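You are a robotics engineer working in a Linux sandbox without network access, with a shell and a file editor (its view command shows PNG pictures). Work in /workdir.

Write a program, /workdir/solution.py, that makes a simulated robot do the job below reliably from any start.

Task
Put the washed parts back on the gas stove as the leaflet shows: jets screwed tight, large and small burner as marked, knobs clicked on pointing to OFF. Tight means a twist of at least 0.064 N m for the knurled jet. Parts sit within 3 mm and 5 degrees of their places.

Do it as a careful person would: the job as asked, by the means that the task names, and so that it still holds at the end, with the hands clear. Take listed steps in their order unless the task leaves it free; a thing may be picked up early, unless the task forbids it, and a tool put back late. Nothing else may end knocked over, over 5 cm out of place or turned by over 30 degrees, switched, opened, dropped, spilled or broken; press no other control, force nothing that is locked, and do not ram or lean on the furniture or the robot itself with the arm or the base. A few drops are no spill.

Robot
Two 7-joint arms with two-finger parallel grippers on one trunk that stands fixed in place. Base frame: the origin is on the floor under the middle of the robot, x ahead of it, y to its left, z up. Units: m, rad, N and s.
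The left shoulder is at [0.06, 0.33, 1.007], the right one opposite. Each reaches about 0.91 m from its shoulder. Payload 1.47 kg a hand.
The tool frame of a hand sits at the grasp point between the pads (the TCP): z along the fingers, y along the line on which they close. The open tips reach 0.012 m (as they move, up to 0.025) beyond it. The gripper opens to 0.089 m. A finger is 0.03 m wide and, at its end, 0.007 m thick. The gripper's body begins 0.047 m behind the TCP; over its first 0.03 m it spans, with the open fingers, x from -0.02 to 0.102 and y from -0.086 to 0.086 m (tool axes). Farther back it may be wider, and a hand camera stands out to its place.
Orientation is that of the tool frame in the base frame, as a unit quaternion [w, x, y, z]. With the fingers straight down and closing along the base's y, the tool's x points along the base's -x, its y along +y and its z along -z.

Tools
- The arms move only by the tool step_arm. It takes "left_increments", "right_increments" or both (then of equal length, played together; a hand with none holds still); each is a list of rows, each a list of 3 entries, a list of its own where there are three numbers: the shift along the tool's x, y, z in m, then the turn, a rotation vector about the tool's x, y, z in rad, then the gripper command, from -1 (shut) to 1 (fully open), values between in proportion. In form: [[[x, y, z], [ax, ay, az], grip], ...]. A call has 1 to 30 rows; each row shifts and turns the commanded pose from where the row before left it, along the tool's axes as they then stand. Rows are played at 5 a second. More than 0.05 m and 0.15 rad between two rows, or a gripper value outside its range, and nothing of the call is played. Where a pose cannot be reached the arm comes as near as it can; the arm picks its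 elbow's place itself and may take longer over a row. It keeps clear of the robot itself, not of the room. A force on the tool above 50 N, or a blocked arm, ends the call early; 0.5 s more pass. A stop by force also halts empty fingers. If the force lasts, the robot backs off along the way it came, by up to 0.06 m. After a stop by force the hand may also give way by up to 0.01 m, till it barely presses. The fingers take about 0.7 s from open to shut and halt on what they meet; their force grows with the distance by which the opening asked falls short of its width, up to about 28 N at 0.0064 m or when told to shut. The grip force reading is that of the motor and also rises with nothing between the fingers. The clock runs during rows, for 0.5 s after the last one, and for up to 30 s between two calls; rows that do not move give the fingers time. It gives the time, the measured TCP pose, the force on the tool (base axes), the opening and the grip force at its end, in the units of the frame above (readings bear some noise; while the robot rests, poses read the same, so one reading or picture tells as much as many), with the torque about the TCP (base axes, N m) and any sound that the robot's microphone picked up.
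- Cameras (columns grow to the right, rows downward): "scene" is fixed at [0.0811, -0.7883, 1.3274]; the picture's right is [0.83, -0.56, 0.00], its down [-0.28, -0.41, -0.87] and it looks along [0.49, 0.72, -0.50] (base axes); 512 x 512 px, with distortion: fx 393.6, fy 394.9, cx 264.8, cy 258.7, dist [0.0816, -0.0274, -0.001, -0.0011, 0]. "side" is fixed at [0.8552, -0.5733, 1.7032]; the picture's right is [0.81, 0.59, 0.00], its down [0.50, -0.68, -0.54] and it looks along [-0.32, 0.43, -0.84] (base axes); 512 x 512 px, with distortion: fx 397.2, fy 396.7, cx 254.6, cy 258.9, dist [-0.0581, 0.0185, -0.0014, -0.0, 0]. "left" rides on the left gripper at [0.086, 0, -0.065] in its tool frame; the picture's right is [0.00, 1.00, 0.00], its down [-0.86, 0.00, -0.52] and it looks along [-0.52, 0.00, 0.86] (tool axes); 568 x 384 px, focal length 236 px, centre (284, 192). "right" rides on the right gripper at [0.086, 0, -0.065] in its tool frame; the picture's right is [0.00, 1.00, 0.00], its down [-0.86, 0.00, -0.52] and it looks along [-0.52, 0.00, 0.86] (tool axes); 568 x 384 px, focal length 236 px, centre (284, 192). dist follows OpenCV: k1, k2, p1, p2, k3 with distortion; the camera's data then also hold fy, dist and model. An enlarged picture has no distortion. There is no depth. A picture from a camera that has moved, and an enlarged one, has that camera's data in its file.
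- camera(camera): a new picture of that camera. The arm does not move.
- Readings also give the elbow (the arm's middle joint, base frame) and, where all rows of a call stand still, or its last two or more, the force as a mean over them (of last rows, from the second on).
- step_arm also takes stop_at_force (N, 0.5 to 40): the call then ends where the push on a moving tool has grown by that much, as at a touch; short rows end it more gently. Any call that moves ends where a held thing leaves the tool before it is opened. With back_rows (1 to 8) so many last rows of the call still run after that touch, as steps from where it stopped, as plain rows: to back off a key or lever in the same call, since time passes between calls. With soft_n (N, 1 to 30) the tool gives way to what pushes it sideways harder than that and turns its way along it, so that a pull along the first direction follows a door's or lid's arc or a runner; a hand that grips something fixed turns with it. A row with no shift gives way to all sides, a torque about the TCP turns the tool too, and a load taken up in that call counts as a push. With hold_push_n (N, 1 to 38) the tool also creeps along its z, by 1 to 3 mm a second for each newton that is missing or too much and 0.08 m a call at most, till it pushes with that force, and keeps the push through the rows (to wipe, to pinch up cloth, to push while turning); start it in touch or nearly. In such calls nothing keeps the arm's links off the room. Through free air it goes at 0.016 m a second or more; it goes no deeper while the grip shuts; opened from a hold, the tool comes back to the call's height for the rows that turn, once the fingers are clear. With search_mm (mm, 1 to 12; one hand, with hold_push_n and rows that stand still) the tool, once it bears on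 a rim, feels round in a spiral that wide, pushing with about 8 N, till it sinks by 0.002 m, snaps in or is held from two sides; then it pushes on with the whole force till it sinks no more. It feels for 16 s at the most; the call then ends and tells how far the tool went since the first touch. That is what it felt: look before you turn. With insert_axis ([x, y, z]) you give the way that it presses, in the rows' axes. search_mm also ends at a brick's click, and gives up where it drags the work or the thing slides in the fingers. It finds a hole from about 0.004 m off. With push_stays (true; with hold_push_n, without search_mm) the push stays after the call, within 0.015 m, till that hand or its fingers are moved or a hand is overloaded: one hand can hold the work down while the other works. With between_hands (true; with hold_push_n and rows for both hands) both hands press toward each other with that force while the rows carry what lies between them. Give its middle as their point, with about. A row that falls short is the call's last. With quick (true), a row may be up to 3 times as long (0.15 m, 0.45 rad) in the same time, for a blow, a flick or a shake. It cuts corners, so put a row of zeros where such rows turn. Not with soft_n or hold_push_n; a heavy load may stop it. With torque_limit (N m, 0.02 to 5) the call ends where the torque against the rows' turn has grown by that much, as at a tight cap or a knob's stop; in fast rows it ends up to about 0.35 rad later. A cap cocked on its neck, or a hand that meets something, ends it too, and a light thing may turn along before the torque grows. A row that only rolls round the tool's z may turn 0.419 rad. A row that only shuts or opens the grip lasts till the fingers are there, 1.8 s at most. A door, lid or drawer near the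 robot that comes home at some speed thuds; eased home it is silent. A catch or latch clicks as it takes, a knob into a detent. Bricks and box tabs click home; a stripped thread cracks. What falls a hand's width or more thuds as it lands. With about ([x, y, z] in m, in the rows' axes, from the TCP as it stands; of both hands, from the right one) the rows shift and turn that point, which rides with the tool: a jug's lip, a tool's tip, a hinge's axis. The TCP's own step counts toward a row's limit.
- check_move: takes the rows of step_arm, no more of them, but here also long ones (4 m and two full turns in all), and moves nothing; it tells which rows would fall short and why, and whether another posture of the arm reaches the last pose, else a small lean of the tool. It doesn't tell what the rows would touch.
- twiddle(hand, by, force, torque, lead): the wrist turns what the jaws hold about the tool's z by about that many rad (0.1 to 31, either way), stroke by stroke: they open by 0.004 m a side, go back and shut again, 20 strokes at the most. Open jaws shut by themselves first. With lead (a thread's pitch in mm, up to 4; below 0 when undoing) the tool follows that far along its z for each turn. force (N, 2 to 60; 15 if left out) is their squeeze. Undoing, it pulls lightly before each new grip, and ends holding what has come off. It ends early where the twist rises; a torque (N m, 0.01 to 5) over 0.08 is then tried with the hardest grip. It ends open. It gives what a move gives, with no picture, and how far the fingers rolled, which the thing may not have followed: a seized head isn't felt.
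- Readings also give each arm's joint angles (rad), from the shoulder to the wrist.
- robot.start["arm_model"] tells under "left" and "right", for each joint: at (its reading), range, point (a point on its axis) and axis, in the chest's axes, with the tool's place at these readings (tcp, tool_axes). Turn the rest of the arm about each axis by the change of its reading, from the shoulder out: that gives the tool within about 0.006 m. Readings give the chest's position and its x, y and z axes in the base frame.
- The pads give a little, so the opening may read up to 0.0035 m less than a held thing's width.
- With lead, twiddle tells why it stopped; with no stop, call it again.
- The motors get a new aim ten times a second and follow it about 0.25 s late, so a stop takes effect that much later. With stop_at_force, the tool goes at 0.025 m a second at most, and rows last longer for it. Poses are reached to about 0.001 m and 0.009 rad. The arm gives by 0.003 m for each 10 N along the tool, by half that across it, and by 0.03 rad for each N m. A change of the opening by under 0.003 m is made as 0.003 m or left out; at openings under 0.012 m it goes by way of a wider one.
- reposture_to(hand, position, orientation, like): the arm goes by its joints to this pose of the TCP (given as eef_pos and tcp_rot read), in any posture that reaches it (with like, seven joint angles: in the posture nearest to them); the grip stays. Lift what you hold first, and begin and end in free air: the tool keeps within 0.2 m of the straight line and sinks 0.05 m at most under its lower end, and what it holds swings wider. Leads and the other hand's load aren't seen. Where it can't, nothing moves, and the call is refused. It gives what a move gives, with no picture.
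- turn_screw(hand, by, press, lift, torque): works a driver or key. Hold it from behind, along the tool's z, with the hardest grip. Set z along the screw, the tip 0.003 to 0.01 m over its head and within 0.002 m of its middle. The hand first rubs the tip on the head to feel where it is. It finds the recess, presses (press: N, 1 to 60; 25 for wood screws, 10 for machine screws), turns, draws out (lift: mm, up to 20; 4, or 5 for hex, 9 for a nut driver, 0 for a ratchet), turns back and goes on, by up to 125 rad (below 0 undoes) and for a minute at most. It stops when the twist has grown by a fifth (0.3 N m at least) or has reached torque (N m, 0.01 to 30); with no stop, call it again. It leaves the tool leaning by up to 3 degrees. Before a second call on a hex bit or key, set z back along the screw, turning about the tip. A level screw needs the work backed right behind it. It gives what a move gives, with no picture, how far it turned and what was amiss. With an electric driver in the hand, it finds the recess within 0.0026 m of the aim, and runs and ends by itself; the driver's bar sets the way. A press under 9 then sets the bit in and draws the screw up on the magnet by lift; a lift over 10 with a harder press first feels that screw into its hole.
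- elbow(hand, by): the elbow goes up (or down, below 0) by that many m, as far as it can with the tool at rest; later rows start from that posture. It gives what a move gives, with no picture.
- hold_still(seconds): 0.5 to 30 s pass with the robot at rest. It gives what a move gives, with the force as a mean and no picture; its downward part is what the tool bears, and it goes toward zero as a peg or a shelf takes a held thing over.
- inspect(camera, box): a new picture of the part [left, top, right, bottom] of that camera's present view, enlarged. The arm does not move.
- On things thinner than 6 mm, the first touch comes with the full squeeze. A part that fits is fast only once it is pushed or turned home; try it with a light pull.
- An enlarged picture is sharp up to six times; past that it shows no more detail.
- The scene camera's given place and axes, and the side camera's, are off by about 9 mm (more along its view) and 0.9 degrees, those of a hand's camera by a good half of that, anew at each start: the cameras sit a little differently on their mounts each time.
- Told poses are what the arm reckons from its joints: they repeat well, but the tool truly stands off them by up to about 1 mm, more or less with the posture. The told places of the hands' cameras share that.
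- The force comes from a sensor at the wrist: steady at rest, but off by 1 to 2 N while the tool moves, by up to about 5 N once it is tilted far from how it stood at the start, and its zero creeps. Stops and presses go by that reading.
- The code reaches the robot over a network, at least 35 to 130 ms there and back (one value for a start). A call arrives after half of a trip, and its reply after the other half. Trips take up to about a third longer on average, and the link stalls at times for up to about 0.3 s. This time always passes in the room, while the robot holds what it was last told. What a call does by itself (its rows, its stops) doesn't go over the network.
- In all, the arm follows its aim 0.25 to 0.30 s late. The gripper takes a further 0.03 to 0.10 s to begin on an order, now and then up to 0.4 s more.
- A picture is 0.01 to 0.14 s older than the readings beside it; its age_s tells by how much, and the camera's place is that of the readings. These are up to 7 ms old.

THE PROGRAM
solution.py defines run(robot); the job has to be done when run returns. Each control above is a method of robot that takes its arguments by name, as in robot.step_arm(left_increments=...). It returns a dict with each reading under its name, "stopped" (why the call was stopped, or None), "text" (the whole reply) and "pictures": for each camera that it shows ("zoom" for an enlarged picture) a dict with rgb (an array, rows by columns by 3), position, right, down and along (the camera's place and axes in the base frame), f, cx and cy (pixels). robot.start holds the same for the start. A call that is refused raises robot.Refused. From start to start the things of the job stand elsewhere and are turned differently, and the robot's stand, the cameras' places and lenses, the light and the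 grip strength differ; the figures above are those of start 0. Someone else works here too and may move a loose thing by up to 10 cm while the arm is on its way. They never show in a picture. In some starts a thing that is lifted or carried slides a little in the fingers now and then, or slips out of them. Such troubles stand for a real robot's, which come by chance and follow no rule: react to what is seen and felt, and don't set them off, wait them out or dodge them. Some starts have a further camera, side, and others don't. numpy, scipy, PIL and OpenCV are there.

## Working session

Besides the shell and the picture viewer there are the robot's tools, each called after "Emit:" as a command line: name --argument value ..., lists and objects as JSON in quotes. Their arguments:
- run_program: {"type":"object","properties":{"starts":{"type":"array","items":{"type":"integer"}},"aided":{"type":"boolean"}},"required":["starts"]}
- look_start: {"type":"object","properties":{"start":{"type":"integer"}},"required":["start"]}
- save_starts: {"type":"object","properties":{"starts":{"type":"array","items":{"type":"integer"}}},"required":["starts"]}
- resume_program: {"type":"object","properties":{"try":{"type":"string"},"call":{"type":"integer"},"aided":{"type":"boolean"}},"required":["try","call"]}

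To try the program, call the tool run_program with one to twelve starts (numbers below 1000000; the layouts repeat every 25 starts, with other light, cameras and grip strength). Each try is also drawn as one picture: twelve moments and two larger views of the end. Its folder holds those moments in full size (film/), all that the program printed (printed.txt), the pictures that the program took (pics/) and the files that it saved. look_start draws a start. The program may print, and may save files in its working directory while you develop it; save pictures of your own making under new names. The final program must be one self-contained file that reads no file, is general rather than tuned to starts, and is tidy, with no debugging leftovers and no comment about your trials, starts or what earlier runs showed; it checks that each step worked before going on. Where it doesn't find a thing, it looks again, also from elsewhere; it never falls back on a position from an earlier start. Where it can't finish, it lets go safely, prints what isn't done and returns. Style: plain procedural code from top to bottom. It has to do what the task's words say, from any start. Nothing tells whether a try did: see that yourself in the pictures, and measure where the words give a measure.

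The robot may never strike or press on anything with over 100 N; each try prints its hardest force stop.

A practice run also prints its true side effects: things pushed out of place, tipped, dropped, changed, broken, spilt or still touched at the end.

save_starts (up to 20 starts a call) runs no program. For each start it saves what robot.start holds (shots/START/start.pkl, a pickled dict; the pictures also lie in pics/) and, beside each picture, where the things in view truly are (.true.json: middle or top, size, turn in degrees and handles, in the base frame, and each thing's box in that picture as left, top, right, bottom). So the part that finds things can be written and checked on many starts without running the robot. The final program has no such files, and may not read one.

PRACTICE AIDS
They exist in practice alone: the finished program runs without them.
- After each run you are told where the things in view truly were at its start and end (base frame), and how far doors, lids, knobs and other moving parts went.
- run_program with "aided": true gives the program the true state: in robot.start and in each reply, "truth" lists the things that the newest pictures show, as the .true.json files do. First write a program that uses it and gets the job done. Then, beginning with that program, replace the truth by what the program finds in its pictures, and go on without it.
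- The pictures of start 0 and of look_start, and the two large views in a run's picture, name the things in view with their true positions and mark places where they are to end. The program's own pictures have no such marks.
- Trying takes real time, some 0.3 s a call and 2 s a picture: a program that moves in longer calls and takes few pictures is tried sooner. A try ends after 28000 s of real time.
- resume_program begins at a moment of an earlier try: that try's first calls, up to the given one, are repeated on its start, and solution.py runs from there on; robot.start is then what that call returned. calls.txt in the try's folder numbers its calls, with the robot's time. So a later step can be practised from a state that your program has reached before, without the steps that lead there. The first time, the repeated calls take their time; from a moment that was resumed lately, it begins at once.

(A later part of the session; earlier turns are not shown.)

```bash
cd /workdir && cat p5_scene.py p6_plan.py
```

```text
# ---------------------------------------------------------------- finding the stove and the parts

def fixture(scene, kind, place):
    stove = scene["stove"]
    return dict(kind=kind, pos=placed(stove, place), rot=stove["rot"])


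def in_stove_frame(scene, points):
    return (points - scene["stove"]["pos"]) @ scene["stove"]["rot"]


def set_stove(scene, left, right, place):
    """Set the stove's frame from where a left and a right fixture stand; place is the left one's in that frame."""
    across = unit((left - right) * [1, 1, 0])
    rot = np.c_[np.cross(across, UP), across, UP]
    scene["stove"] = dict(pos=(left + right) / 2 - rot[:, 0] * place[0], rot=rot)


def overview(hand, eye):
    """Picture the worktop under a place, from straight above if the arm allows, clear of the fingers."""
    spot = eye + [0.07, 0, -0.35]
    sight = (spot - eye) @ tool_rot(0, LOOK_DOWN) + CAMERA_AT
    rots = [tool_rot(0, tilt) for tilt in (LOOK_DOWN, 20, 10, 0, 40)]
    rot = next((rot for rot in rots if strain(hand, spot - rot @ sight, rot) < np.inf), rots[0])
    fly(hand, spot - rot @ sight, rot)
    return photograph(hand, spot, 0.14)


def find_stove(scene, hand):
    """Find the stove by its two burner posts and the knob stems in front of them."""
    for x, y, z in ((0.6, -0.05, 0), (0.6, 0.1, 0), (0.5, -0.2, 0), (0.7, -0.1, 0), (0.6, -0.05, 0.08)):
        view = overview(hand, np.array([x, y, WORKTOP_GUESS + 0.38 + z]))
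        for lift in (0, 0.02, -0.02, 0.04, -0.04):
            guess = resting("post", np.array([x + 0.07, y, WORKTOP_GUESS - TABLE + lift]), np.eye(3))
            posts = [settle(post, [view], MM, [3 * MM] * 2 + [0] * 4) for post in sightings(guess, view, 0.3, 8)]
            for left, right in itertools.permutations(sorted(posts, key=lambda p: -p["score"])[:4], 2):
                if np.linalg.norm(left["pos"] - right["pos"] - np.subtract(*POSTS)) > 0.06:
                    continue
                if abs(apart(left["pos"], right["pos"]) - 2 * POSTS[0][1]) > 0.006:
                    continue
                set_stove(scene, left["pos"], right["pos"], POSTS[0])
                stems = [fixture(scene, "stem", place) for place in STEMS]
                stems = [refit(stem, [photograph(hand, middle(stem), 0.03)], 0.012, [4 * MM] * 3 + [0] * 3) for stem in stems]
                trace(hand, "stove", lift, scene["stove"]["pos"], left["score"], right["score"], [s["score"] for s in stems])
                if min(part["score"] for part in [left, right] + stems) > 0.3:
                    return
    raise Trouble("the stove was not found")


def calibrate(scene, hand):
    """Find how the hand's camera sits on its mount by viewing the stems from all round. Returns where they stand."""
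    take_turn(scene, hand)
    stems = [fixture(scene, "stem", place) for place in STEMS]
    spots = np.array([middle(stem) for stem in stems])
    target = spots.mean(axis=0)
    seen = []

    def misfit(x):
        errors = [x[:3] / 0.02, x[3:6] / 0.04, (x[6:] - spots.ravel()) / 0.1]
        for view, k, pixel in seen:
            eye, axes = mounted(view["picture"], x[:6])
            point = x[6 + 3 * k:9 + 3 * k]
            error = project(dict(view, eye=eye, axes=axes), point) - pixel
            errors.append(error / view["f"] * np.linalg.norm(point - eye) / MM)
        return np.concatenate(errors)

    solution = np.r_[np.zeros(6), spots.ravel()]
    stations = [(0, 31, 0.3), (0, 0, 0.2), (-85, 0, 0.15), (-60, 35, 0.2), (60, 35, 0.2), (85, 0, 0.15), (0, 0, 0.14)]
    for count, (twist, tilt, distance) in enumerate(stations * 2, 1):
        rot = tool_rot(outward(hand, target) + twist, tilt)
        fly(hand, aimed(target, rot, distance), rot)
        for k, stem in enumerate(stems):
            guess = dict(stem, pos=stem["pos"] + solution[6 + 3 * k:9 + 3 * k] - spots[k])
            view = photograph(hand, middle(guess), 0.025)
            found = refit(guess, [view], 0.02, [4 * MM] * 3 + [0] * 3)
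            if found["score"] > 0.35:
                seen.append((view, k, project(view, middle(found))))
        solution = least_squares(misfit, solution, x_scale=MM, loss="soft_l1", f_scale=0.3).x
        hand["mount"] = solution[:6]
        errors = np.abs(misfit(solution)[12:]).reshape(-1, 2).max(axis=1)
        if count >= len(stations) and (errors < 0.6).sum() >= 11:
            trace(hand, "mount", solution[:3] / MM, np.degrees(solution[3:6]), solution[6:], np.round(errors, 2))
            return solution[6:].reshape(2, 3) - UP * MODELS["stem"]["height"] / 2
    raise Trouble("the %s camera could not be calibrated" % hand["name"])


def align(scene):
    """Calibrate both hands, and bring what they tell into one frame in which the stove is then set."""
    hands = scene["hands"][::-1]
    seen = [calibrate(scene, hand) for hand in hands]
    set_stove(scene, *np.mean(seen, axis=0), STEMS[0])
    for hand, stems in zip(hands, seen):
        bias = (np.mean(seen, axis=0) - stems).mean(axis=0)
        hand.update(bias=bias, at=hand["at"] + bias, pos=hand["pos"] + bias, stove=scene["stove"])


def label_mark(scene, hand, place):
    """Higher for LARGE than for SMALL: the one begins with letters that are empty on top, the other ends in them."""
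    view = photograph(hand, placed(scene["stove"], place), 0.035)
    x, y = np.meshgrid(np.arange(15, -15, -0.25), np.arange(35, -35, -0.25), indexing="ij")
    grey = np.nan_to_num(colours(view, placed(scene["stove"], place + np.dstack([x, y, 0 * x]) * MM)).mean(axis=2))
    ink = cv2.morphologyEx(grey, cv2.MORPH_BLACKHAT, np.ones((15, 15)))
    ink = np.maximum(ink - 0.35 * np.percentile(ink, 99), 0)
    rows, cols = (np.searchsorted(np.cumsum(ink.sum(axis=k)), ink.sum() * np.array([0.01, 0.99])) for k in (1, 0))
    top = ink[rows[0]:(rows[0] + rows[1]) // 2, cols[0]:cols[1]].sum(axis=0)
    return (top[-len(top) // 3:].sum() - top[:len(top) // 3].sum()) / (top.sum() + 1e-6)


def read_labels(scene, hand):
    """The burner sizes, left and right, as the labels in front of them tell."""
    rot = tool_rot(0, LOOK_DOWN)
    for offset in ((0, 0, 0.25), (-0.05, 0, 0.21), (-0.03, 0.06, 0.3)):
        fly(hand, placed(scene["stove"], np.mean(LABELS, axis=0) + offset) - rot @ CAMERA_AT, rot)
        left, right = (label_mark(scene, hand, place) for place in LABELS)
        trace(hand, "labels", left, right)
        if abs(left - right) > 0.1:
            return ["large", "small"] if left > right else ["small", "large"]
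    raise Trouble("the burners' labels could not be read")


def park(hand):
    """Take the hand out of the way, high up on its own side."""
    unwind(hand, 0.3)
    rise(hand, FREE_AIR)
    move(hand, np.array([0.42, 0.45 * hand["side"], FREE_AIR + 0.06]), tool_rot(0, 0))


def take_turn(scene, hand):
    """Make room for this hand to work."""
    if scene["busy"] is not hand:
        park(scene["busy"])
        scene["busy"] = hand


def overlapping(a, b):
    """Whether two sightings lie too close together to be different parts."""
    sizes = [MODELS[part["kind"]]["radius"] for part in (a, b)]
    if min(sizes) < 0.04 < max(sizes):
        return False
    return apart(middle(a), middle(b)) < 0.6 * sum(sizes)


def floor_at(scene, point):
    """The height of the stove's top, the mat or the table at a point."""
    x, y, _ = in_stove_frame(scene, point)
    tops = [top for x0, x1, y0, y1, top in SLABS if x0 < x < x1 and y0 < y < y1]
    return scene["stove"]["pos"][2] + max(tops + [TABLE])


def grounded(scene, part, view):
    """The part, slid up along the line of sight if it seems to lie deeper than the worktop."""
    floor = min(floor_at(scene, point) for point in circle(part, 1.0, 0.5))
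    sight = view["eye"] - middle(part)
    return dict(part, pos=part["pos"] + sight / sight[2] * max(floor - lowest(part), 0))


def missing(scene, kind):
    return STOCK[kind] - sum(part["kind"] == kind for part in scene["parts"])


def look_over(scene, hand, eye, levels, reach):
    """Picture the worktop from one place and add the missing parts that show within reach of the mat."""
    view = overview(hand, eye)
    fixtures = [fixture(scene, "post", place) for place in POSTS] + [fixture(scene, "stem", place) for place in STEMS]
    x0, x1, y0, y1, _ = SLABS[0]
    for kind, level in itertools.product(STOCK, scene["stove"]["pos"][2] + np.array(levels)):
        for spot in likely_spots(kind, view, np.r_[eye[:2] + [0.07, 0], level], 0.3, 4) if missing(scene, kind) else []:
            spot = on_level(view, project(view, spot), floor_at(scene, spot))
            x, y, _ = in_stove_frame(scene, spot)
            guess = resting(kind, spot, np.eye(3))
            if not (x0 - reach < x < x1 + 0.07 and y0 - reach < y < y1 + reach) or abs(spot[2] - level) > 0.02:
                continue
            if not missing(scene, kind) or any(overlapping(guess, other) for other in scene["parts"] + fixtures):
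                continue
            close = photograph(hand, middle(guess), MODELS[kind]["radius"] + 0.018)
            part = identify(kind, close, spot, 0.018)
            trace(hand, "seen", part)
            if part["score"] > SURE[family(kind)]:
                scene["parts"].append(dict(grounded(scene, part, close), seated=False))


def survey(scene, kinds, search):
    """Look the worktop over, in one of the ways to search it, till all parts of these kinds are known."""
    side = scene["busy"]["side"]
    for x, y in [(x, y * side) for k, y in enumerate(search["columns"]) for x in search["rows"][::(-1) ** k]]:
        if any(missing(scene, kind) for kind in kinds):
            hand = scene["hands"][int(y < 0)]
            eye = placed(scene["stove"], (x, y, search["height"]))
            take_turn(scene, hand)
            rise(hand, eye[2] - 0.12)
            look_over(scene, hand, eye, search["levels"], search["reach"])


# ---------------------------------------------------------------- planning grasps

def height_map(scene, margin, without=()):
    """The height of all known things on a grid over the worktop, each widened by the margin."""
    stove = scene["stove"]
    heights = np.full((600, 900), TABLE, np.float32)
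    for x0, x1, y0, y1, top in SLABS:
        (i0, j0), (i1, j1) = cells(np.array([[x0, y0], [x1, y1]]))
        heights[i0:i1 + 1, j0:j1 + 1] = top
    (i0, j0), (_, j1) = cells(np.array([[LEAFLET[0], -LEAFLET[1]], LEAFLET]))
    heights[i0:, j0:j1] = np.minimum(TABLE + 1.8 * CELL * np.arange(len(heights) - i0), 0.3)[:, None]
    things = [fixture(scene, "post", place) for place in POSTS] + [fixture(scene, "stem", place) for place in STEMS]
    for part in things + [part for part in scene["parts"] if not any(part is other for other in without)]:
        points = in_stove_frame(scene, placed(part, MODELS[part["kind"]]["cloud"]))
        np.maximum.at(heights, tuple(cells(points).T), points[:, 2].astype(np.float32))
    size = 2 * int(round(margin / CELL)) + 1
    return dict(stove=stove, heights=cv2.dilate(heights, cv2.getStructuringElement(cv2.MORPH_ELLIPSE, (size, size))))


def cells(points):
    return np.clip(np.rint(points[..., :2] / CELL) + [400, 450], 0, [599, 899]).astype(int)


def clearance(ground, cloud, pos, rot):
    """How far the lowest-lying of the points that ride with the tool is above the things under it."""
    points = in_stove_frame(ground, pos + cloud @ rot.T)
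    return (points[:, 2] - ground["heights"][tuple(cells(points).T)]).min()


@functools.lru_cache(maxsize=None)
def hand_cloud(*openings):
    """Points on the gripper (tool frame) with its jaws at these openings."""
    points = [lattice((-0.02, -0.055, -0.047), (0.102, 0.055, -0.047), 0.01),
              lattice((0.102, -0.055, -0.077), (0.102, 0.055, -0.047), 0.015),
              lattice((-0.04, -0.045, -0.3), (-0.04, 0.045, -0.077), 0.012)]
    for opening, side in itertools.product(openings, (-1, 1)):
        for back in np.r_[0, 4, 8:70:6] * MM:
            thick = np.interp(back, [0, 0.004, 0.008, 0.03, 0.05, 0.06], [0.007, 0.008, 0.015, 0.018, 0.032, 0.047])
            z = tip_reach(opening) - back
            points.append(lattice((-0.015, side * opening / 2, z), (0.015, side * (opening / 2 + thick), z), 0.0075))
    return np.vstack(points)


@functools.lru_cache(maxsize=None)
def grasps(kind, makeshift=False):
    """The ways to hold a part, each with its cost, the TCP's pose in the part's frame and the width between the pads."""
    found = []
    for grip in MAKESHIFT_GRIPS.get(family(kind), []) if makeshift else [GRIPS[family(kind)]]:
        band = np.linspace(*grip["band"], 21)
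        width = grip.get("width", 2 * MODELS[kind]["radius"] / MM) * MM
        for tilt, across, depth in itertools.product(grip["tilts"], (0, -5, 5, -9, 9), (1.8, 3, 4.3, 7)):
            rot = tool_rot(0, tilt)
            # The middle of the band lies `across` from the pads' middle line and `depth` from their tips.
            tip = UP * band.mean() - rot[:, 0] * across + rot[:, 2] * depth
            on_pad = (band[:, None] * UP - tip) @ rot
            cover = np.clip(np.minimum(14 - abs(on_pad[:, 0]), -on_pad[:, 2]) / 3, 0, 1).mean()
            if cover < 0.45 or (abs(tilt) < 60 and tip[2] - grip.get("span", 15) * abs(rot[2, 0]) < grip["lowest"]):
                continue
            cost = 3 * (1 - cover) + (across / 14) ** 2 + depth / 60 + abs(rot[2, 0] * rot[2, 2]) / 2 + makeshift
            for (x, y), angles in itertools.product(grip.get("off", [(0, 0)]), grip.get("turns", [(0, 0)])):
                spin = Rotation.from_euler("xz", angles, degrees=True).as_matrix()
                pos = (tip + [x, -y, 0]) * MM - rot[:, 2] * tip_reach(width)
                found.append(dict(cost=cost, pos=spin @ pos, rot=spin @ rot, width=width, makeshift=makeshift))
    return found


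def surroundings(scene, without):
    """Height maps for roomy to tight grasps, each with the jaws' gap to the part and its extra cost."""
    return [(height_map(scene, margin * MM, without), gap * MM, extra) for margin, gap, extra in ((6, 8, 0), (4, 5, 1), (2, 3, 3))]


def best_pose(hand, part, grasp, around, room, steady=0):
    """The easiest clear tool pose for a grasp of the part, of all that the part's symmetry allows.

    room is the clearance that the fingers need, steady the cost of turning the hand away from how it stands."""
    copies = dict(knob=1, support=4).get(part["kind"], 24)
    rots = part["rot"]
    if copies == 24 and 10 < lean(rots) < 170:
        slope = np.cross(UP, rots[:, 2]) @ rots
        rots = rots @ turn(UP * np.arctan2(slope[1], slope[0]))
    rots = rots @ turn(np.outer(np.arange(copies) * 2 * np.pi / copies, UP))
    poss, rots = part["pos"] + rots @ grasp["pos"], rots @ grasp["rot"]
    usable = (rots[:, 2, 2] < 0.02) & (abs(rots[:, 2, 1]) < 0.7) & (rots[:, 2, 0] > -0.75)
    poss, rots = poss[usable], rots[usable]
    best = dict(cost=np.inf)
    if usable.any() and not (grasp["makeshift"] and "on" in part):
        costs = strain(hand, np.array([poss, poss + UP * (0.02 + part.get("entry", 0))]), rots).max(axis=0)
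        costs += 4 * rots[:, 2, 1] ** 2 + steady * (3 - (rots * hand["rot"]).sum(axis=(1, 2)))
        width = grasp["width"]
        for (ground, gap, extra), k in itertools.product(around, np.argsort(costs)):
            if costs[k] + extra < best["cost"]:
                if clearance(ground, hand_cloud(width, min(width + 2 * gap, FULL_OPENING)), poss[k], rots[k]) > room:
                    best = dict(cost=costs[k] + extra, hand=hand, pos=poss[k], rot=rots[k], gap=gap)
    return best


def stopovers(scene, part):
    """Free places on the stove's top at which the part could be set down and taken anew."""
    ground = height_map(scene, 0.008, [part])
    rots = [np.eye(3)]
    if part["kind"] == "knob":
        rots = [turn(UP * yaw) for yaw in np.radians([0, 90, -90])]
    if part["kind"] == "jet" and lean(part["rot"]) > 45:
        rots += [turn(UP * yaw) @ turn([0, np.pi / 2, 0]) for yaw in np.radians([90, -90])]
    for rot, (x, y) in itertools.product(rots, STOPOVERS):
        stop = resting(part["kind"], placed(scene["stove"], (x, y, 0)), scene["stove"]["rot"] @ rot)
        fits = MODELS[part["kind"]]["radius"] < min(x - SLABS[-1][0], SLABS[-1][3] - abs(y)) - 0.01
        if fits and clearance(ground, MODELS[part["kind"]]["cloud"], stop["pos"], stop["rot"]) > -MM:
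            yield stop


def plan_for(scene, part, seat):
    """The first move on the best route of a part to its seat: how to take it, and where to put it."""
    def station(pose, around):
        holds = [best_pose(hand, pose, grasp, around, 0.9 * MM) for grasp, hand in ways]
        return dict(pose=pose, holds=holds, costs=np.array([hold["cost"] for hold in holds]))

    def cost_of(route):
        return sum((firmness + a["costs"] + b["costs"]).min() + 1 for a, b in zip(route, route[1:]))

    around, around_seat = surroundings(scene, [part]), surroundings(scene, [part, seat["on"]])
    ways = []
    for makeshift in (False, True):
        ways += itertools.product(grasps(part["kind"], makeshift), scene["hands"])
        firmness = np.array([grasp["cost"] + 0.2 * (hand is not scene["busy"]) + 3 * (hand is scene["spared"])
                             for grasp, hand in ways])
        route = [station(part, around), station(seat, around_seat)]
        if cost_of(route) > 3.5:
            stops = [station(stop, around) for stop in stopovers(scene, part)]
            route = min(([route[0], *between, route[1]] for n in range(4) for between in itertools.permutations(stops, n)),
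                        key=cost_of)
        if route[0]["costs"].min() < 2.5 and cost_of(route) < 12:
            break
    if cost_of(route) == np.inf:
        raise Trouble("no way was found to take hold of the %s" % part["kind"])
    k = np.argmin(firmness + route[0]["costs"] + route[1]["costs"])
    plan = dict(route[0]["holds"][k], grasp=ways[k][0], end_rot=route[1]["holds"][k]["rot"], target=route[1]["pose"])
    trace(plan["hand"], "plan", plan, cost_of(route), len(route))
    return plan


def seat_for(scene, kind, fixed):
    """Where a part belongs at a post or stem, with the piece that it goes on."""
    name, height, entry = SEATS[family(kind)]
    on = [part for part in scene["parts"] + [fixed]
          if family(part["kind"]) == name and part.get("seated", True) and apart(part["pos"], fixed["pos"]) < 0.01]
    if not on:
        raise Trouble("the %s that the %s goes on is not in place" % (name, kind))
    rot = fixed["rot"] @ turn(UP * np.pi / 4 * (kind == "support"))
    return dict(kind=kind, pos=np.r_[on[0]["pos"][:2], fixed["pos"][2] + height * MM], rot=rot, on=on[0], entry=entry * MM)
```

```bash
cd /workdir && sed -n 1,260p p7_handle.py
```

```text
# ---------------------------------------------------------------- handling parts

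def carried(hand):
    """The held part, in the base frame."""
    part = hand["holds"]
    return dict(kind=part["kind"], pos=hand["at"] + hand["axes"] @ part["pos"], rot=hand["axes"] @ part["rot"])


def forget(scene, part):
    scene["parts"] = [other for other in scene["parts"] if other is not part]


def aloft(scene, hand, poses, floor):
    """The poses, raised to a level at which the hand and its load pass over the floor and all that stands higher."""
    ground = height_map(scene, 0.012)
    ground["heights"] = np.maximum(ground["heights"], floor)
    cloud = hand_cloud(round(hand["opening"], 3), round((hand["grip"] + 1) * FULL_OPENING / 2, 3))
    if hand["holds"]:
        cloud = np.vstack([cloud, placed(hand["holds"], MODELS[hand["holds"]["kind"]]["cloud"])])
    level = min(pos[2] for pos, _ in poses)
    while True:
        raised = [(within_reach(hand, np.r_[pos[:2], max(pos[2], level)], rot), rot) for pos, rot in poses]
        lack = HEADROOM - min(clearance(ground, cloud, *pose) for pose in raised)
        if lack < MM or level > scene["stove"]["pos"][2] + 0.16:
            return raised
        level += min(lack, 0.02)


def way_across(scene, hand, pos, rot):
    """Poses that lead to above a pose, clear of the things under them and with the wrist well bent."""
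    far = apart(pos, hand["pos"]) > 0.02 or np.abs(rot - hand["rot"]).max() > 0.3
    ways = []
    for way in ways_to(hand, pos, rot):
        ways.append(aloft(scene, hand, way, MAT + MODELS["support"]["height"] if far else TABLE))
        if not far or least_bend(hand, ways[-1]) > min(18, least_bend(hand, [ways[-1][0], ways[-1][-1]]) - 2):
            return ways[-1]
    return max(ways, key=lambda way: least_bend(hand, way))


def travel(scene, hand, pos, rot):
    """Go up, across and down toward a pose, but stay clear above all that is known to be there."""
    for retry in (False, True):
        unwind(hand, 0 if retry else 0.3 if apart(pos, hand["pos"]) > 0.1 else 1.0)
        across = way_across(scene, hand, pos, rot)
        end = aloft(scene, hand, [(pos, rot)], TABLE)[0][0]
        try:
            follow(hand, line(hand, np.r_[hand["pos"][:2], across[0][0][2]], step=0.012), across)
            if hand["pos"][2] > end[2] + MM:
                if not feel(hand, end, 6, 5 * MM):
                    raise Trouble("the %s hand met something on its way down" % hand["name"])
                follow(hand, [(hand["pos"], hand["rot"])])
            return
        except Trouble:
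            if retry or hand["reply"]["stopped"]:
                raise


def descend(hand, goal, force):
    """Set the TCP plumb over a goal and feel down to it. Returns by how much it stays above."""
    goal_told = goal + hand["pos"] - hand["at"]
    if apart(goal, hand["at"]) > 0.3 * MM:
        move(hand, np.r_[goal_told[:2], hand["pos"][2]], step=0.005)
        goal_told = goal + hand["pos"] - hand["at"]
    if hand["at"][2] - goal[2] < 0.012 or feel(hand, goal_told + UP * 0.006, force, 3 * MM):
        feel(hand, goal_told, force, MM)
    return hand["at"][2] - goal[2]


def let_go(scene, hand, gap=0.005):
    """Open shut jaws by the gap on each side, draw them straight up clear of everything, and open them wide."""
    hand["holds"] = None
    if hand["grip"] == -1:
        set_jaws(hand, min(hand["opening"] + 2 * gap, FULL_OPENING))
    play(hand, line(hand, hand["pos"] + UP * 0.015, step=0.005))
    travel(scene, hand, hand["pos"], hand["rot"])
    hand["grip"] = 1.0
    travel(scene, hand, hand["pos"], hand["rot"])


def picture_of(hand, part):
    return photograph(hand, middle(part), MODELS[part["kind"]]["radius"] + 0.016)


def hidden(scene, part, eye):
    """Whether the stove hides much of a part from the eye."""
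    return behind_stove(scene["stove"], placed(part, MODELS[part["kind"]]["points"]), eye).mean() > 0.25


def visit(scene, hand, part, rot):
    """Picture a part from where it lies ahead of the open fingers, turned as near to rot as reach and sight allow."""
    sight = np.array([-0.26, 0.0, 0.97]) * (0.14 + MODELS[part["kind"]]["radius"])

    def cost(other):
        awkward = strain(hand, middle(part) - other @ (CAMERA_AT + sight), other) > 2.5
        return np.linalg.norm(other - rot) + 4 * awkward + 8 * hidden(scene, part, middle(part) - other @ sight)

    others = [tool_rot(heading_of(rot) + spin, tilt) for spin in range(-90, 91, 30) for tilt in (0, 15, 30, 40)]
    best = min([rot] + others, key=cost)
    travel(scene, hand, middle(part) - best @ (CAMERA_AT + sight), best)
    return picture_of(hand, part)


def locate(part, views):
    """A part's exact pose from close views; where the views allow it, it stands or lies level."""
    free = refit(part, views, 0.005, [3 * MM] * 3 + [0.1] * 3)
    axis = free["rot"][:, 2]
    spin = swing(axis, unit(axis * (UP if abs(axis[2]) > 0.7 else 1 - UP)))
    level = dict(free, pos=middle(free) + spin @ (free["pos"] - middle(free)), rot=spin @ free["rot"])
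    level = fit([level], views, 0.8 * MM, [3 * MM] * 3 + [0, 0, 0.1])
    trace(dict(name=" "), "locate", free, level)
    return level if level["score"] > 0.9 * free["score"] else free


def measure_hold(hand):
    """Find how the part lies in the fingers; it may have swung or slid there."""
    part = carried(hand)
    kind, axes = part["kind"], hand["axes"]
    if hand["opening"] < hand["holds"]["width"] / 2:
        raise Trouble("the %s slipped out of the fingers" % kind)
    view = picture_of(hand, part)
    pinch = hand["at"] + axes[:, 2] * (tip_reach(hand["opening"]) - 3 * MM)
    slid = sightings(part, view, 0.012, 2, level=False)
    swung = [dict(part, pos=pinch + spin @ (part["pos"] - pinch), rot=spin @ part["rot"])
             for spin in turn(np.outer([0, 0.08, -0.08, 0.16, -0.16], axes[:, 0 if kind == "dish" else 1]))]
    if kind == "dish":
        found = fit(swung + slid, [view], 0.8 * MM, [3 * MM] * 3 + [0.1, 0.1, 0], axes)
    else:
        shifts = [3 * MM, 1.5 * MM, MM]
        free = fit(swung + slid, [view], 0.8 * MM, shifts + [0.005, 0.1, 0.005], axes)
        found = fit([part] + slid, [view], 0.8 * MM, shifts + [0.003] * 3, axes)
        trace(hand, "locate", free, found)
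        found = found if found["score"] > 0.93 * free["score"] else free
    trace(hand, "!hold", found, "moved", (middle(found) - middle(part)) @ axes / MM, np.degrees(Rotation.from_matrix(found["rot"] @ part["rot"].T).as_rotvec() @ axes))
    if found["score"] < LIKELY[family(kind)]:
        raise Trouble("the %s does not lie in the fingers as it should" % kind)
    hand["holds"].update(pos=(found["pos"] - hand["at"]) @ axes, rot=axes.T @ found["rot"])
    if kind == "jet":
        hand["centre"] = middle(hand["holds"])[1]


def approach(scene, part, seat):
    """Bring a hand over a part and find its exact pose. Returns the plan for taking it."""
    kind = part["kind"]
    plan = plan_for(scene, part, seat)
    take_turn(scene, plan["hand"])
    views = [visit(scene, plan["hand"], part, plan["rot"])]
    found = identify(kind, views[0], np.r_[middle(part)[:2], lowest(part)], 0.015)
    trace(plan["hand"], "!look", found)
    if found["score"] > (LIKELY if apart(middle(found), middle(part)) < 0.006 else SURE)[family(kind)]:
        part.update(grounded(scene, locate(found, views), views[0]))
        plan = plan_for(scene, part, seat)
        hand = plan["hand"]
        if hand is not scene["busy"]:
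            take_turn(scene, hand)
            views = [visit(scene, hand, part, plan["rot"])]
        travel(scene, hand, plan["pos"], plan["rot"])
        if hidden(scene, part, hand["at"] + hand["axes"] @ CAMERA_AT):
            views.append(visit(scene, hand, part, tool_rot(heading_of(plan["rot"]), 40)))
        else:
            views.append(picture_of(hand, part))
        found = refit(part, views[1:], 0.005, [2 * MM] * 3 + [0.05] * 3)
        trace(hand, "!near", found)
        if found["score"] > LIKELY[family(kind)]:
            part.update(grounded(scene, locate(found, views), views[0]))
            trace(hand, "!hover", part)
            return plan
    forget(scene, part)
    raise Trouble("the %s is not where it was" % kind)


def take(scene, part, plan):
    """Pick a part up as planned, and find how it lies in the fingers."""
    kind, hand, grasp = part["kind"], plan["hand"], plan["grasp"]
    width = grasp["width"]
    pose = best_pose(hand, part, grasp, surroundings(scene, [part]), -1.2 * MM, steady=5)
    if pose["cost"] == np.inf:
        raise Trouble("there is no room to take the %s" % kind)
    hand["grip"] = grip_for(width + 2 * pose["gap"])
    travel(scene, hand, pose["pos"], pose["rot"])
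    if descend(hand, pose["pos"], 4) > 1.5 * MM:
        raise Trouble("the fingers met something on their way to the %s" % kind)
    set_jaws(hand, 0)
    if not max(-4 * MM, -width / 2) < hand["opening"] - width < 3.5 * MM:
        set_jaws(hand, width + 2 * pose["gap"])
        raise Trouble("the fingers did not close on the %s" % kind)
    pos = (pose["pos"] - hand["at"]) @ hand["axes"] * [1, 0, 1] - grasp["pos"] @ grasp["rot"]
    hand["holds"] = dict(kind=kind, pos=pos, rot=grasp["rot"].T, width=width, origin=part, taken=pose)
    forget(scene, part)
    lift = max(0.02 + MODELS[kind]["radius"] / 3 + part.get("entry", 0), scene["stove"]["pos"][2] - lowest(part))
    if not feel(hand, hand["pos"] + UP * lift, 8, 5 * MM) and hand["reply"]["stopped"]:
        let_go(scene, hand, pose["gap"])
        raise Trouble("the %s did not come up with the hand" % kind)
    follow(hand, [(hand["pos"], hand["rot"])])
    measure_hold(hand)


def pose_over(scene, hand, target, steady):
    """The tool pose at which the held part lies at the target."""
    part = hand["holds"]
    grasp = dict(pos=-part["pos"] @ part["rot"], rot=part["rot"].T, width=part["width"], makeshift=False)
    pose = best_pose(hand, target, grasp, surroundings(scene, [target.get("on")]), -2.5 * MM, steady)
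    if pose["cost"] == np.inf:
        raise Trouble("the %s cannot be brought to its place as it is held" % target["kind"])
    return pose


def sight_seat(scene, hand, seat):
    """Correct the seat by a picture of the piece that the held part goes on."""
    kind, mate = seat["kind"], seat["on"]
    pose = pose_over(scene, hand, seat, 0)
    ahead = unit(np.cross(UP, pose["rot"][:, 1]))
    back = LOOK_BACK.get(kind, max(MODELS[kind]["radius"] + MODELS[mate["kind"]]["radius"] + 0.01, 0.045))
    beside = pose["rot"][:, 1] * ((seat["pos"] - pose["pos"]) @ pose["rot"][:, 1])
    travel(scene, hand, pose["pos"] + UP * seat["entry"] + beside - ahead * back, pose["rot"])
    found = refit(mate, [picture_of(hand, mate)], 0.006, [3 * MM] * 2 + [0] * 4)
    trace(hand, "!mate", found, (found["pos"] - mate["pos"]) / MM)
    if found["score"] < 0.25:
        forget(scene, mate)
        raise Trouble("the %s that the %s goes on is not seen in its place" % (mate["kind"], kind))
    mate["pos"] = found["pos"]
    seat["pos"] = np.r_[found["pos"][:2], seat["pos"][2]]


def press_on(hand, goal):
    """Push the held knob down its stem toward the goal till it snaps on. Returns whether it withstands a light pull."""
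    idle, lag = hand["force"], hand["pos"] - hand["at"]
    for _ in range(35):
        push = hand["force"] - idle
        if "heard: snap" in hand["reply"]["text"] or push[2] > (36 if hand["at"][2] - goal[2] < 0.005 else 24):
            break
        follow(hand, [(hand["pos"] + np.r_[0.2 * push[:2], -2] * MM, hand["rot"])], free=False)
    rest = hand["at"] + lag
    follow(hand, line(hand, rest + UP * 3.5 * MM, step=0.003), free=False)
    pull = idle[2] - hand["force"][2]
    trace(hand, "pressed", push, (rest - lag - goal) / MM, pull)
    if pull > 2:
        follow(hand, line(hand, rest), free=False)
    return pull > 2


def lower(scene, hand, target):
    """Bring the held part plumb over the target and down onto it. Returns the jaws' room there, or None if it jams."""
    for _ in range(3):
        pose = pose_over(scene, hand, target, 5)
        travel(scene, hand, pose["pos"], pose["rot"])
        measure_hold(hand)
        if carried(hand)["rot"][:, 2] @ target["rot"][:, 2] > np.cos(np.radians(1.2)):
            break
    goal = hand["at"] + target["pos"] - carried(hand)["pos"]
    if target["kind"] == "knob" and "on" in target:
        descend(hand, goal + UP * (target["entry"] + 2 * MM), 5)
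        down = press_on(hand, goal)
    else:
        down = descend(hand, goal - UP * 3 * MM, 5) < 5.2 * MM
    trace(hand, "!down", carried(hand), (hand["at"] - goal) / MM, down)
    return pose["gap"] if down else None
```

```bash
cd /workdir && sed -n 260,490p p7_handle.py; cat dbg.py; cat lg.sh ql.sh mk.sh
```

```text
def put(scene, hand, target):
    """Set the held part down at a seat or stopover. Returns the part as it should now lie."""
    if "on" in target:
        sight_seat(scene, hand, target)
    for nudge in NUDGES:
        gap = lower(scene, hand, dict(target, pos=target["pos"] + np.r_[nudge, 0] * MM))
        if gap:
            part = dict(kind=target["kind"], pos=target["pos"], rot=target["rot"], seated=False)
            scene["parts"].append(part)
            let_go(scene, hand, gap)
            return part
        move(hand, hand["pos"] + UP * (0.008 + target.get("entry", 0)), step=0.005)
    raise Trouble("the %s does not go down into its place" % target["kind"])


def sits_in(part, seat):
    offset = part["pos"] - seat["pos"]
    yaw = np.degrees(np.arctan2(*(seat["rot"].T @ part["rot"])[1::-1, 0]))
    copies = dict(knob=1, support=4).get(part["kind"], 360)
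    level = lean(part["rot"]) < max(4.5, np.degrees(1.6 * MM / MODELS[part["kind"]]["radius"]))
    return (level and np.linalg.norm(offset[:2]) < 4 * MM and -6 * MM < offset[2] < 2.3 * MM
            and abs(wrapped(yaw * copies)) < 4.5 * copies)


def check_seat(scene, hand, part, seat):
    """Look from where the hand is and from farther off whether the part sits in its seat, or else where it lies."""
    kind = part["kind"]
    views = [picture_of(hand, seat), visit(scene, hand, seat, hand["rot"])]
    found = locate(part, views)
    if merit(found, views[1]) < LIKELY[family(kind)] or not sits_in(found, seat):
        found = locate(identify(kind, views[1], seat["pos"], 0.02), views)
    if kind == "knob":
        found = with_pointer(found, views[1])
    part.update(found, seated=sits_in(found, seat), entry=seat["entry"])
    trace(hand, "!placed", part, (part["pos"] - seat["pos"]) / MM, merit(found, views[1]), part["seated"])
    if merit(found, views[1]) < (LIKELY if part["seated"] else SURE)[family(kind)]:
        forget(scene, part)


def go_and_check(scene, part, seat):
    hand = scene["hands"][int(in_stove_frame(scene, seat["pos"])[1] < 0)]
    take_turn(scene, hand)
    rot = tool_rot(outward(hand, seat["pos"]), 10)
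    travel(scene, hand, aimed(middle(seat), rot, 0.14), rot)
    check_seat(scene, hand, part, seat)


def stroke(hand, jet, grasp, half):
    """Tool positions and rotations that turn a jet in from `half` degrees before to as many past the arm's heading."""
    spins = np.linspace(half, -half, int(half / 4) + 1)
    rots = turn(np.outer(np.radians(outward(hand, jet["pos"]) + spins), UP))
    sink = np.outer(spins - half, UP) * JET_PITCH / 360
    return jet["pos"] + rots @ (grasp["pos"] - grasp["rot"][:, 1] * hand["centre"]) + sink, rots @ grasp["rot"]


def tighten(scene, jet):
    """Screw a jet home, stroke by stroke, until it keeps stalling the turn and the fingers slip round it."""
    def cost(way):
        hand, grasp, half = way
        return grasp["cost"] + 60 / half + strain(hand, *stroke(hand, jet, grasp, half)).max() + 2 * (hand is not scene["busy"])

    upright = [grasp for grasp in grasps("jet") if grasp["rot"][2, 2] < -0.8]
    hand, grasp, half = min(itertools.product(scene["hands"], upright, (60, 45, 30)), key=cost)
    if hand is not scene["busy"]:
        take_turn(scene, hand)
        views = [visit(scene, hand, jet, tool_rot(outward(hand, jet["pos"]), 10))]
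        jet.update(refit(jet, views, 0.004, [2 * MM] * 2 + [0] * 4))
    poss, rots = stroke(hand, jet, grasp, half)
    poses = list(zip(poss, rots))
    trace(hand, "strokes", half, grasp["cost"], grasp["pos"], tilt_of(grasp["rot"]), strain(hand, poss, rots).max(), hand["centre"])
    wide = grasp["width"] + 0.012
    hand["grip"] = grip_for(wide)
    travel(scene, hand, *poses[0])
    if descend(hand, poss[0], 4) > 1.5 * MM:
        raise Trouble("the fingers met something on their way to the jet")
    stalls = []
    while not jet.get("tight") and len(stalls) * 2 * half < 360 * (JET_TURNS + 2.5):
        resync(hand)
        if np.linalg.norm(hand["at"] - poss[0]) > 0.7 * MM:
            follow(hand, poses[:1], free=False)
        set_jaws(hand, 0)
        if hand["opening"] < grasp["width"] - 4 * MM:
            break
        play(hand, poses[1:], torque_limit=TIGHT)
        reached = np.argmax((rots * hand["axes"]).sum(axis=(1, 2)))
        stalls.append(reached < len(poses) / 2)
        trace(hand, "twist", stalls[-1], reached, hand["force"], hand["torque"])
        if reached < len(poses) - 1:
            follow(hand, poses[reached:], free=False)
        set_jaws(hand, wide)
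        follow(hand, poses[-2::-1], free=False)
        jet["tight"] = sum(stalls[180 * JET_TURNS // half:]) >= 2
    trace(hand, "tight", jet.get("tight"), np.int32(stalls).tolist())
    let_go(scene, hand)
    if not jet.get("tight"):
        forget(scene, jet)
        raise Trouble("the jet does not get tight")


# ---------------------------------------------------------------- the job

def seated_at(scene, kind, fixed):
    """The part of this kind that is known to sit at a post or stem, if any."""
    for part in scene["parts"]:
        if part["kind"] == kind and part["seated"] and apart(part["pos"], fixed["pos"]) < 0.01:
            return part
    return None


def done(scene, kind, fixed):
    part = seated_at(scene, kind, fixed)
    return part is not None and part.get("tight", kind != "jet")


def choose(scene, seat):
    """The loose part to bring to a seat: one that is on the stove already, or else the nearest."""
    loose = [part for part in scene["parts"] if part["kind"] == seat["kind"] and not part["seated"]]
    if not loose:
        raise Trouble("the %s was not found" % seat["kind"])
    side = np.sign(in_stove_frame(scene, seat["pos"])[1])
    return min(loose, key=lambda part: (lowest(part) < scene["stove"]["pos"][2] - 0.02, -side * part["pos"][1]))


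def advance(scene, kind, fixed):
    """Take the next step toward having a part of this kind in its place at a post or stem."""
    seat = seat_for(scene, kind, fixed)
    if missing(scene, kind):
        survey(scene, STOCK, FIRST_SEARCH)
    if missing(scene, kind) and not any(overlapping(seat, part) for part in scene["parts"] if part["kind"] == kind):
        scene["parts"].append(dict(kind=kind, pos=seat["pos"], rot=seat["rot"], seated=False))
        go_and_check(scene, scene["parts"][-1], seat)
    if not seated_at(scene, kind, fixed):
        survey(scene, [kind], WIDE_SEARCH)
        part = choose(scene, seat)
        plan = approach(scene, part, seat)
        take(scene, part, plan)
        part = put(scene, plan["hand"], plan["target"])
        if plan["target"] is seat:
            check_seat(scene, plan["hand"], part, seat)
    if kind == "jet" and seated_at(scene, kind, fixed):
        tighten(scene, seated_at(scene, kind, fixed))


def recover(scene):
    """After trouble: put back what the hand still holds, get it clear, and forget what may have been moved."""
    hand = scene["busy"]
    resync(hand)
    play(hand, [(hand["pos"], hand["rot"])] * 4)
    part = hand["holds"]
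    if part and hand["opening"] > part["width"] / 2:
        pose = part["taken"]
        travel(scene, hand, pose["pos"], pose["rot"])
        descend(hand, pose["pos"] - UP * 2 * MM, 4)
        scene["parts"].append(part["origin"])
    let_go(scene, hand)
    level = scene["stove"]["pos"][2] - 0.02
    scene["parts"] = [part for part in scene["parts"] if part["seated"] or lowest(part) > level]


def assemble(scene, jobs):
    """Work through the jobs in their order, taking up again any that has come undone."""
    tries, troubles = [0] * len(jobs), 0
    while not all(done(scene, *job) for job in jobs):
        k = [done(scene, *job) for job in jobs].index(False)
        tries[k] += 1
        if tries[k] > MAX_TRIES:
            raise Trouble("the %s could not be put in its place" % jobs[k][0])
        scene["spared"] = scene["busy"] if troubles > 1 else None
        try:
            advance(scene, *jobs[k])
            troubles = 0
        except (Trouble, scene["busy"]["robot"].Refused) as trouble:
            print("Trying again:", trouble)
            trace(scene["busy"], "TROUBLE", trouble)
            troubles += 1
            recover(scene)


def review(scene, jobs):
    """Look once more at the parts that show on the finished stove. Returns whether all is done."""
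    showing = [job for job in jobs if family(job[0]) in ("cap", "support", "knob")]
    for kind, fixed in sorted(showing, key=lambda job: -job[1]["pos"][1] * scene["busy"]["side"]):
        go_and_check(scene, seated_at(scene, kind, fixed), seat_for(scene, kind, fixed))
    return all(done(scene, *job) for job in jobs)


def withdraw(scene):
    """Set down whatever the hand still holds right where it is, and take the hand away."""
    hand = scene["busy"]
    if hand["holds"]:
        feel(hand, np.r_[hand["pos"][:2], scene["stove"]["pos"][2] + TABLE], 4, 3 * MM)
    if hand["grip"] < 1:
        let_go(scene, hand)
    park(hand)


def run(robot):
    hands = [make_hand(robot, "left"), make_hand(robot, "right")]
    scene = dict(hands=hands, parts=[], busy=hands[1])
    jobs = []
    try:
        park(hands[0])
        find_stove(scene, hands[1])
        align(scene)
        sizes = read_labels(scene, hands[0])
        for name, (size, post, stem) in itertools.product(SEATS, zip(sizes, POSTS, STEMS)):
            fixed = fixture(scene, "stem", stem) if name == "knob" else fixture(scene, "post", post)
            jobs.append((name if name in STOCK else size + " " + name, fixed))
        for _ in range(3):
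            assemble(scene, jobs)
            if review(scene, jobs):
                break
    except (Trouble, robot.Refused) as trouble:
        print("Stopped:", trouble)
        trace(scene["busy"], "STOPPED", trouble)
    try:
        withdraw(scene)
    except (Trouble, robot.Refused) as trouble:
        print("The hand could not be taken away:", trouble)
    undone = ["%s on the %s" % (kind, "left" if in_stove_frame(scene, fixed["pos"])[1] > 0 else "right")
              for kind, fixed in jobs if not done(scene, kind, fixed)]
    if undone or not jobs:
        print("Not done:", ", ".join(undone) or "everything")
    else:
        print("All parts are back on the stove.")

np.set_printoptions(precision=4, suppress=True, linewidth=250)
_KIND={'knurled jet':'jet','drip dish':'dish','gas knob':'knob','pan support':'support'}
def _kind(n): return _KIND.get(n) or n.replace('burner ','').replace('flame ','')
def _truth(hand):
    rb=hand["robot"]
    if 'truth' not in rb.start: return []
    T=[]
    for cam in ('side' if 'side' in rb.start['pictures'] else 'scene',):
        t=rb.camera(camera=cam).get('truth',[]);T+=t['things'] if isinstance(t,dict) else t
    return T
def _tilt(r): return np.degrees(np.arctan2(r[2,0],-r[2,2]))
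def _fmt(hand,x):
    if isinstance(x,dict) and 'kind' in x:
        s='%s[%s l%.1f y%.0f s%.2f]'%(x['kind'],np.round(x['pos'],4),lean(x['rot']),np.degrees(np.arctan2(x['rot'][1,0],x['rot'][0,0])),x.get('score',-1))
        return s
    if isinstance(x,dict) and 'end_rot' in x:
        return 'cost %.1f gap %.0f pick h%.0f t%.0f end h%.0f t%.0f -> %s'%(x['cost'],x['gap']*1e3,heading_of(x['rot']),_tilt(x['rot']),heading_of(x['end_rot']),_tilt(x['end_rot']),_fmt(hand,x['target']))
    if isinstance(x,(np.ndarray,float,list)):
        try: return str(np.round(x,4))
        except Exception: pass
    return str(x)
_TROUBLES=[];_CAP=4
_LOG=open('log.txt','w',buffering=1)
def trace(hand, tag, *a):
    if tag=="TROUBLE":
        _TROUBLES.append(1)
        if len(_TROUBLES)>=_CAP: globals()['MAX_TRIES']=0
    if tag == "play":
        r = hand["reply"]
        extra = [l[:160] for l in r['text'].split('\n') if not l.startswith(('left_', 'right_', 'chest', 'time_s', 'stopped')) and 'joints allow' not in l and 'stops so far' not in l]
        p=posture(hand,hand['at'],hand['axes'])
        s="  %6.1f %s n%d at %s h%.0f t%.0f err %s F %s T %s w %.1f q %s e%.2f est %.3f %s %s %s %s" % (r["time_s"], hand["name"][0], a[0], hand["at"],heading_of(hand['axes']),_tilt(hand['axes']), np.round((hand["at"] - hand["pos"]) * 1e3, 1), hand["force"], hand["torque"], hand["opening"] * 1e3,np.degrees(hand['joints']).round().astype(int),elbow_out(hand),p[0],np.round(p[1:]).astype(int), a[1] or "", (r["stopped"] or "")[:90], " | ".join(extra))
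    else:
        s="# %s %s "%(hand['name'][0],tag)+' '.join(_fmt(hand,x) for x in a)
        if tag.startswith('!'):
            if _VIEWS and tag!='!down':
                v=_VIEWS[-1];im=cv2.resize(v['picture']['rgb'],None,fx=1.5,fy=1.5,interpolation=cv2.INTER_CUBIC)[...,::-1].copy()
                for p in project(v,visible_edges(a[0],v)[0]): cv2.circle(im,tuple(int(q) for q in np.clip((p+.5)*1.5*16-8,-1e6,1e6)),14,(0,0,255),-1,cv2.LINE_AA,4)
                cv2.imwrite('ov_%03d.jpg'%len(_VIEWS),im);s+=' ov%d'%len(_VIEWS)
            T=[t for t in _truth(hand) if _kind(t['name'])==a[0]['kind']]
            if T:
                t=min(T,key=lambda t:np.linalg.norm(np.array(t['centre'])-middle(a[0])))
                s+='  TRUE err %s tilt %s yaw %s'%(np.round((middle(a[0])-t['centre'])*1e3,1),t['tilt'],t['yaw'])
    _LOG.write(s+'\n')
_VIEWS=[]
_photograph=photograph
def photograph(*a):
    v=_photograph(*a)
    if len(_VIEWS)>3: _VIEWS[-4]=None
    _VIEWS.append(v)
    import pickle
    pickle.dump((dict(v['picture'],rgb=cv2.imencode('.png',v['picture']['rgb'])[1]),a[0]['mount'],v['tool'],v['opening'],a[0]['bias'],a[0]['stove']),open('view_%03d.pkl'%len(_VIEWS),'wb'))
    return v
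#!/bin/bash
# usage: lg.sh run  -> compact summary
grep -E '^#|ELBOW|REPOS|stopped|force|reach' runs/$1/log.txt | grep -vE "seen|locate|!look|!near|stop_at_force': [0-9]+}  $" | sed -E 's/\[ +/[/g; s/ +/ /g; s/ yaw [-0-9.]+//; s/TRUE err/E/' | cut -c1-${2:-170}
#!/bin/bash
# ql.sh run t0 t1 : compact motion lines between times
awk -v a=$2 -v b=$3 '{ if ($1 ~ /^[0-9]/) t=$1; if (t>=a && t<=b) print }' runs/$1/log.txt | grep -v locate | sed -E 's/\[ +/[/g; s/ +/ /g; s/ err \[[^]]*\] F \[[^]]*\] T \[[^]]*\]//; s/stop_at_force/saf/; s/\(left hand\)|\(right hand\)//; s/the force on the tool changed by as much as.*//' | cut -c1-${4:-150}
#!/bin/bash
# usage: mk.sh [extra.py]  (dev build)
cd /workdir && cat p1_head.py p2_vision.py p3_motion.py p4_find.py p5_scene.py p6_plan.py $(ls p7_*.py 2>/dev/null) dbg.py "$@" > solution.py && python -c "import ast;ast.parse(open('solution.py').read())"
```

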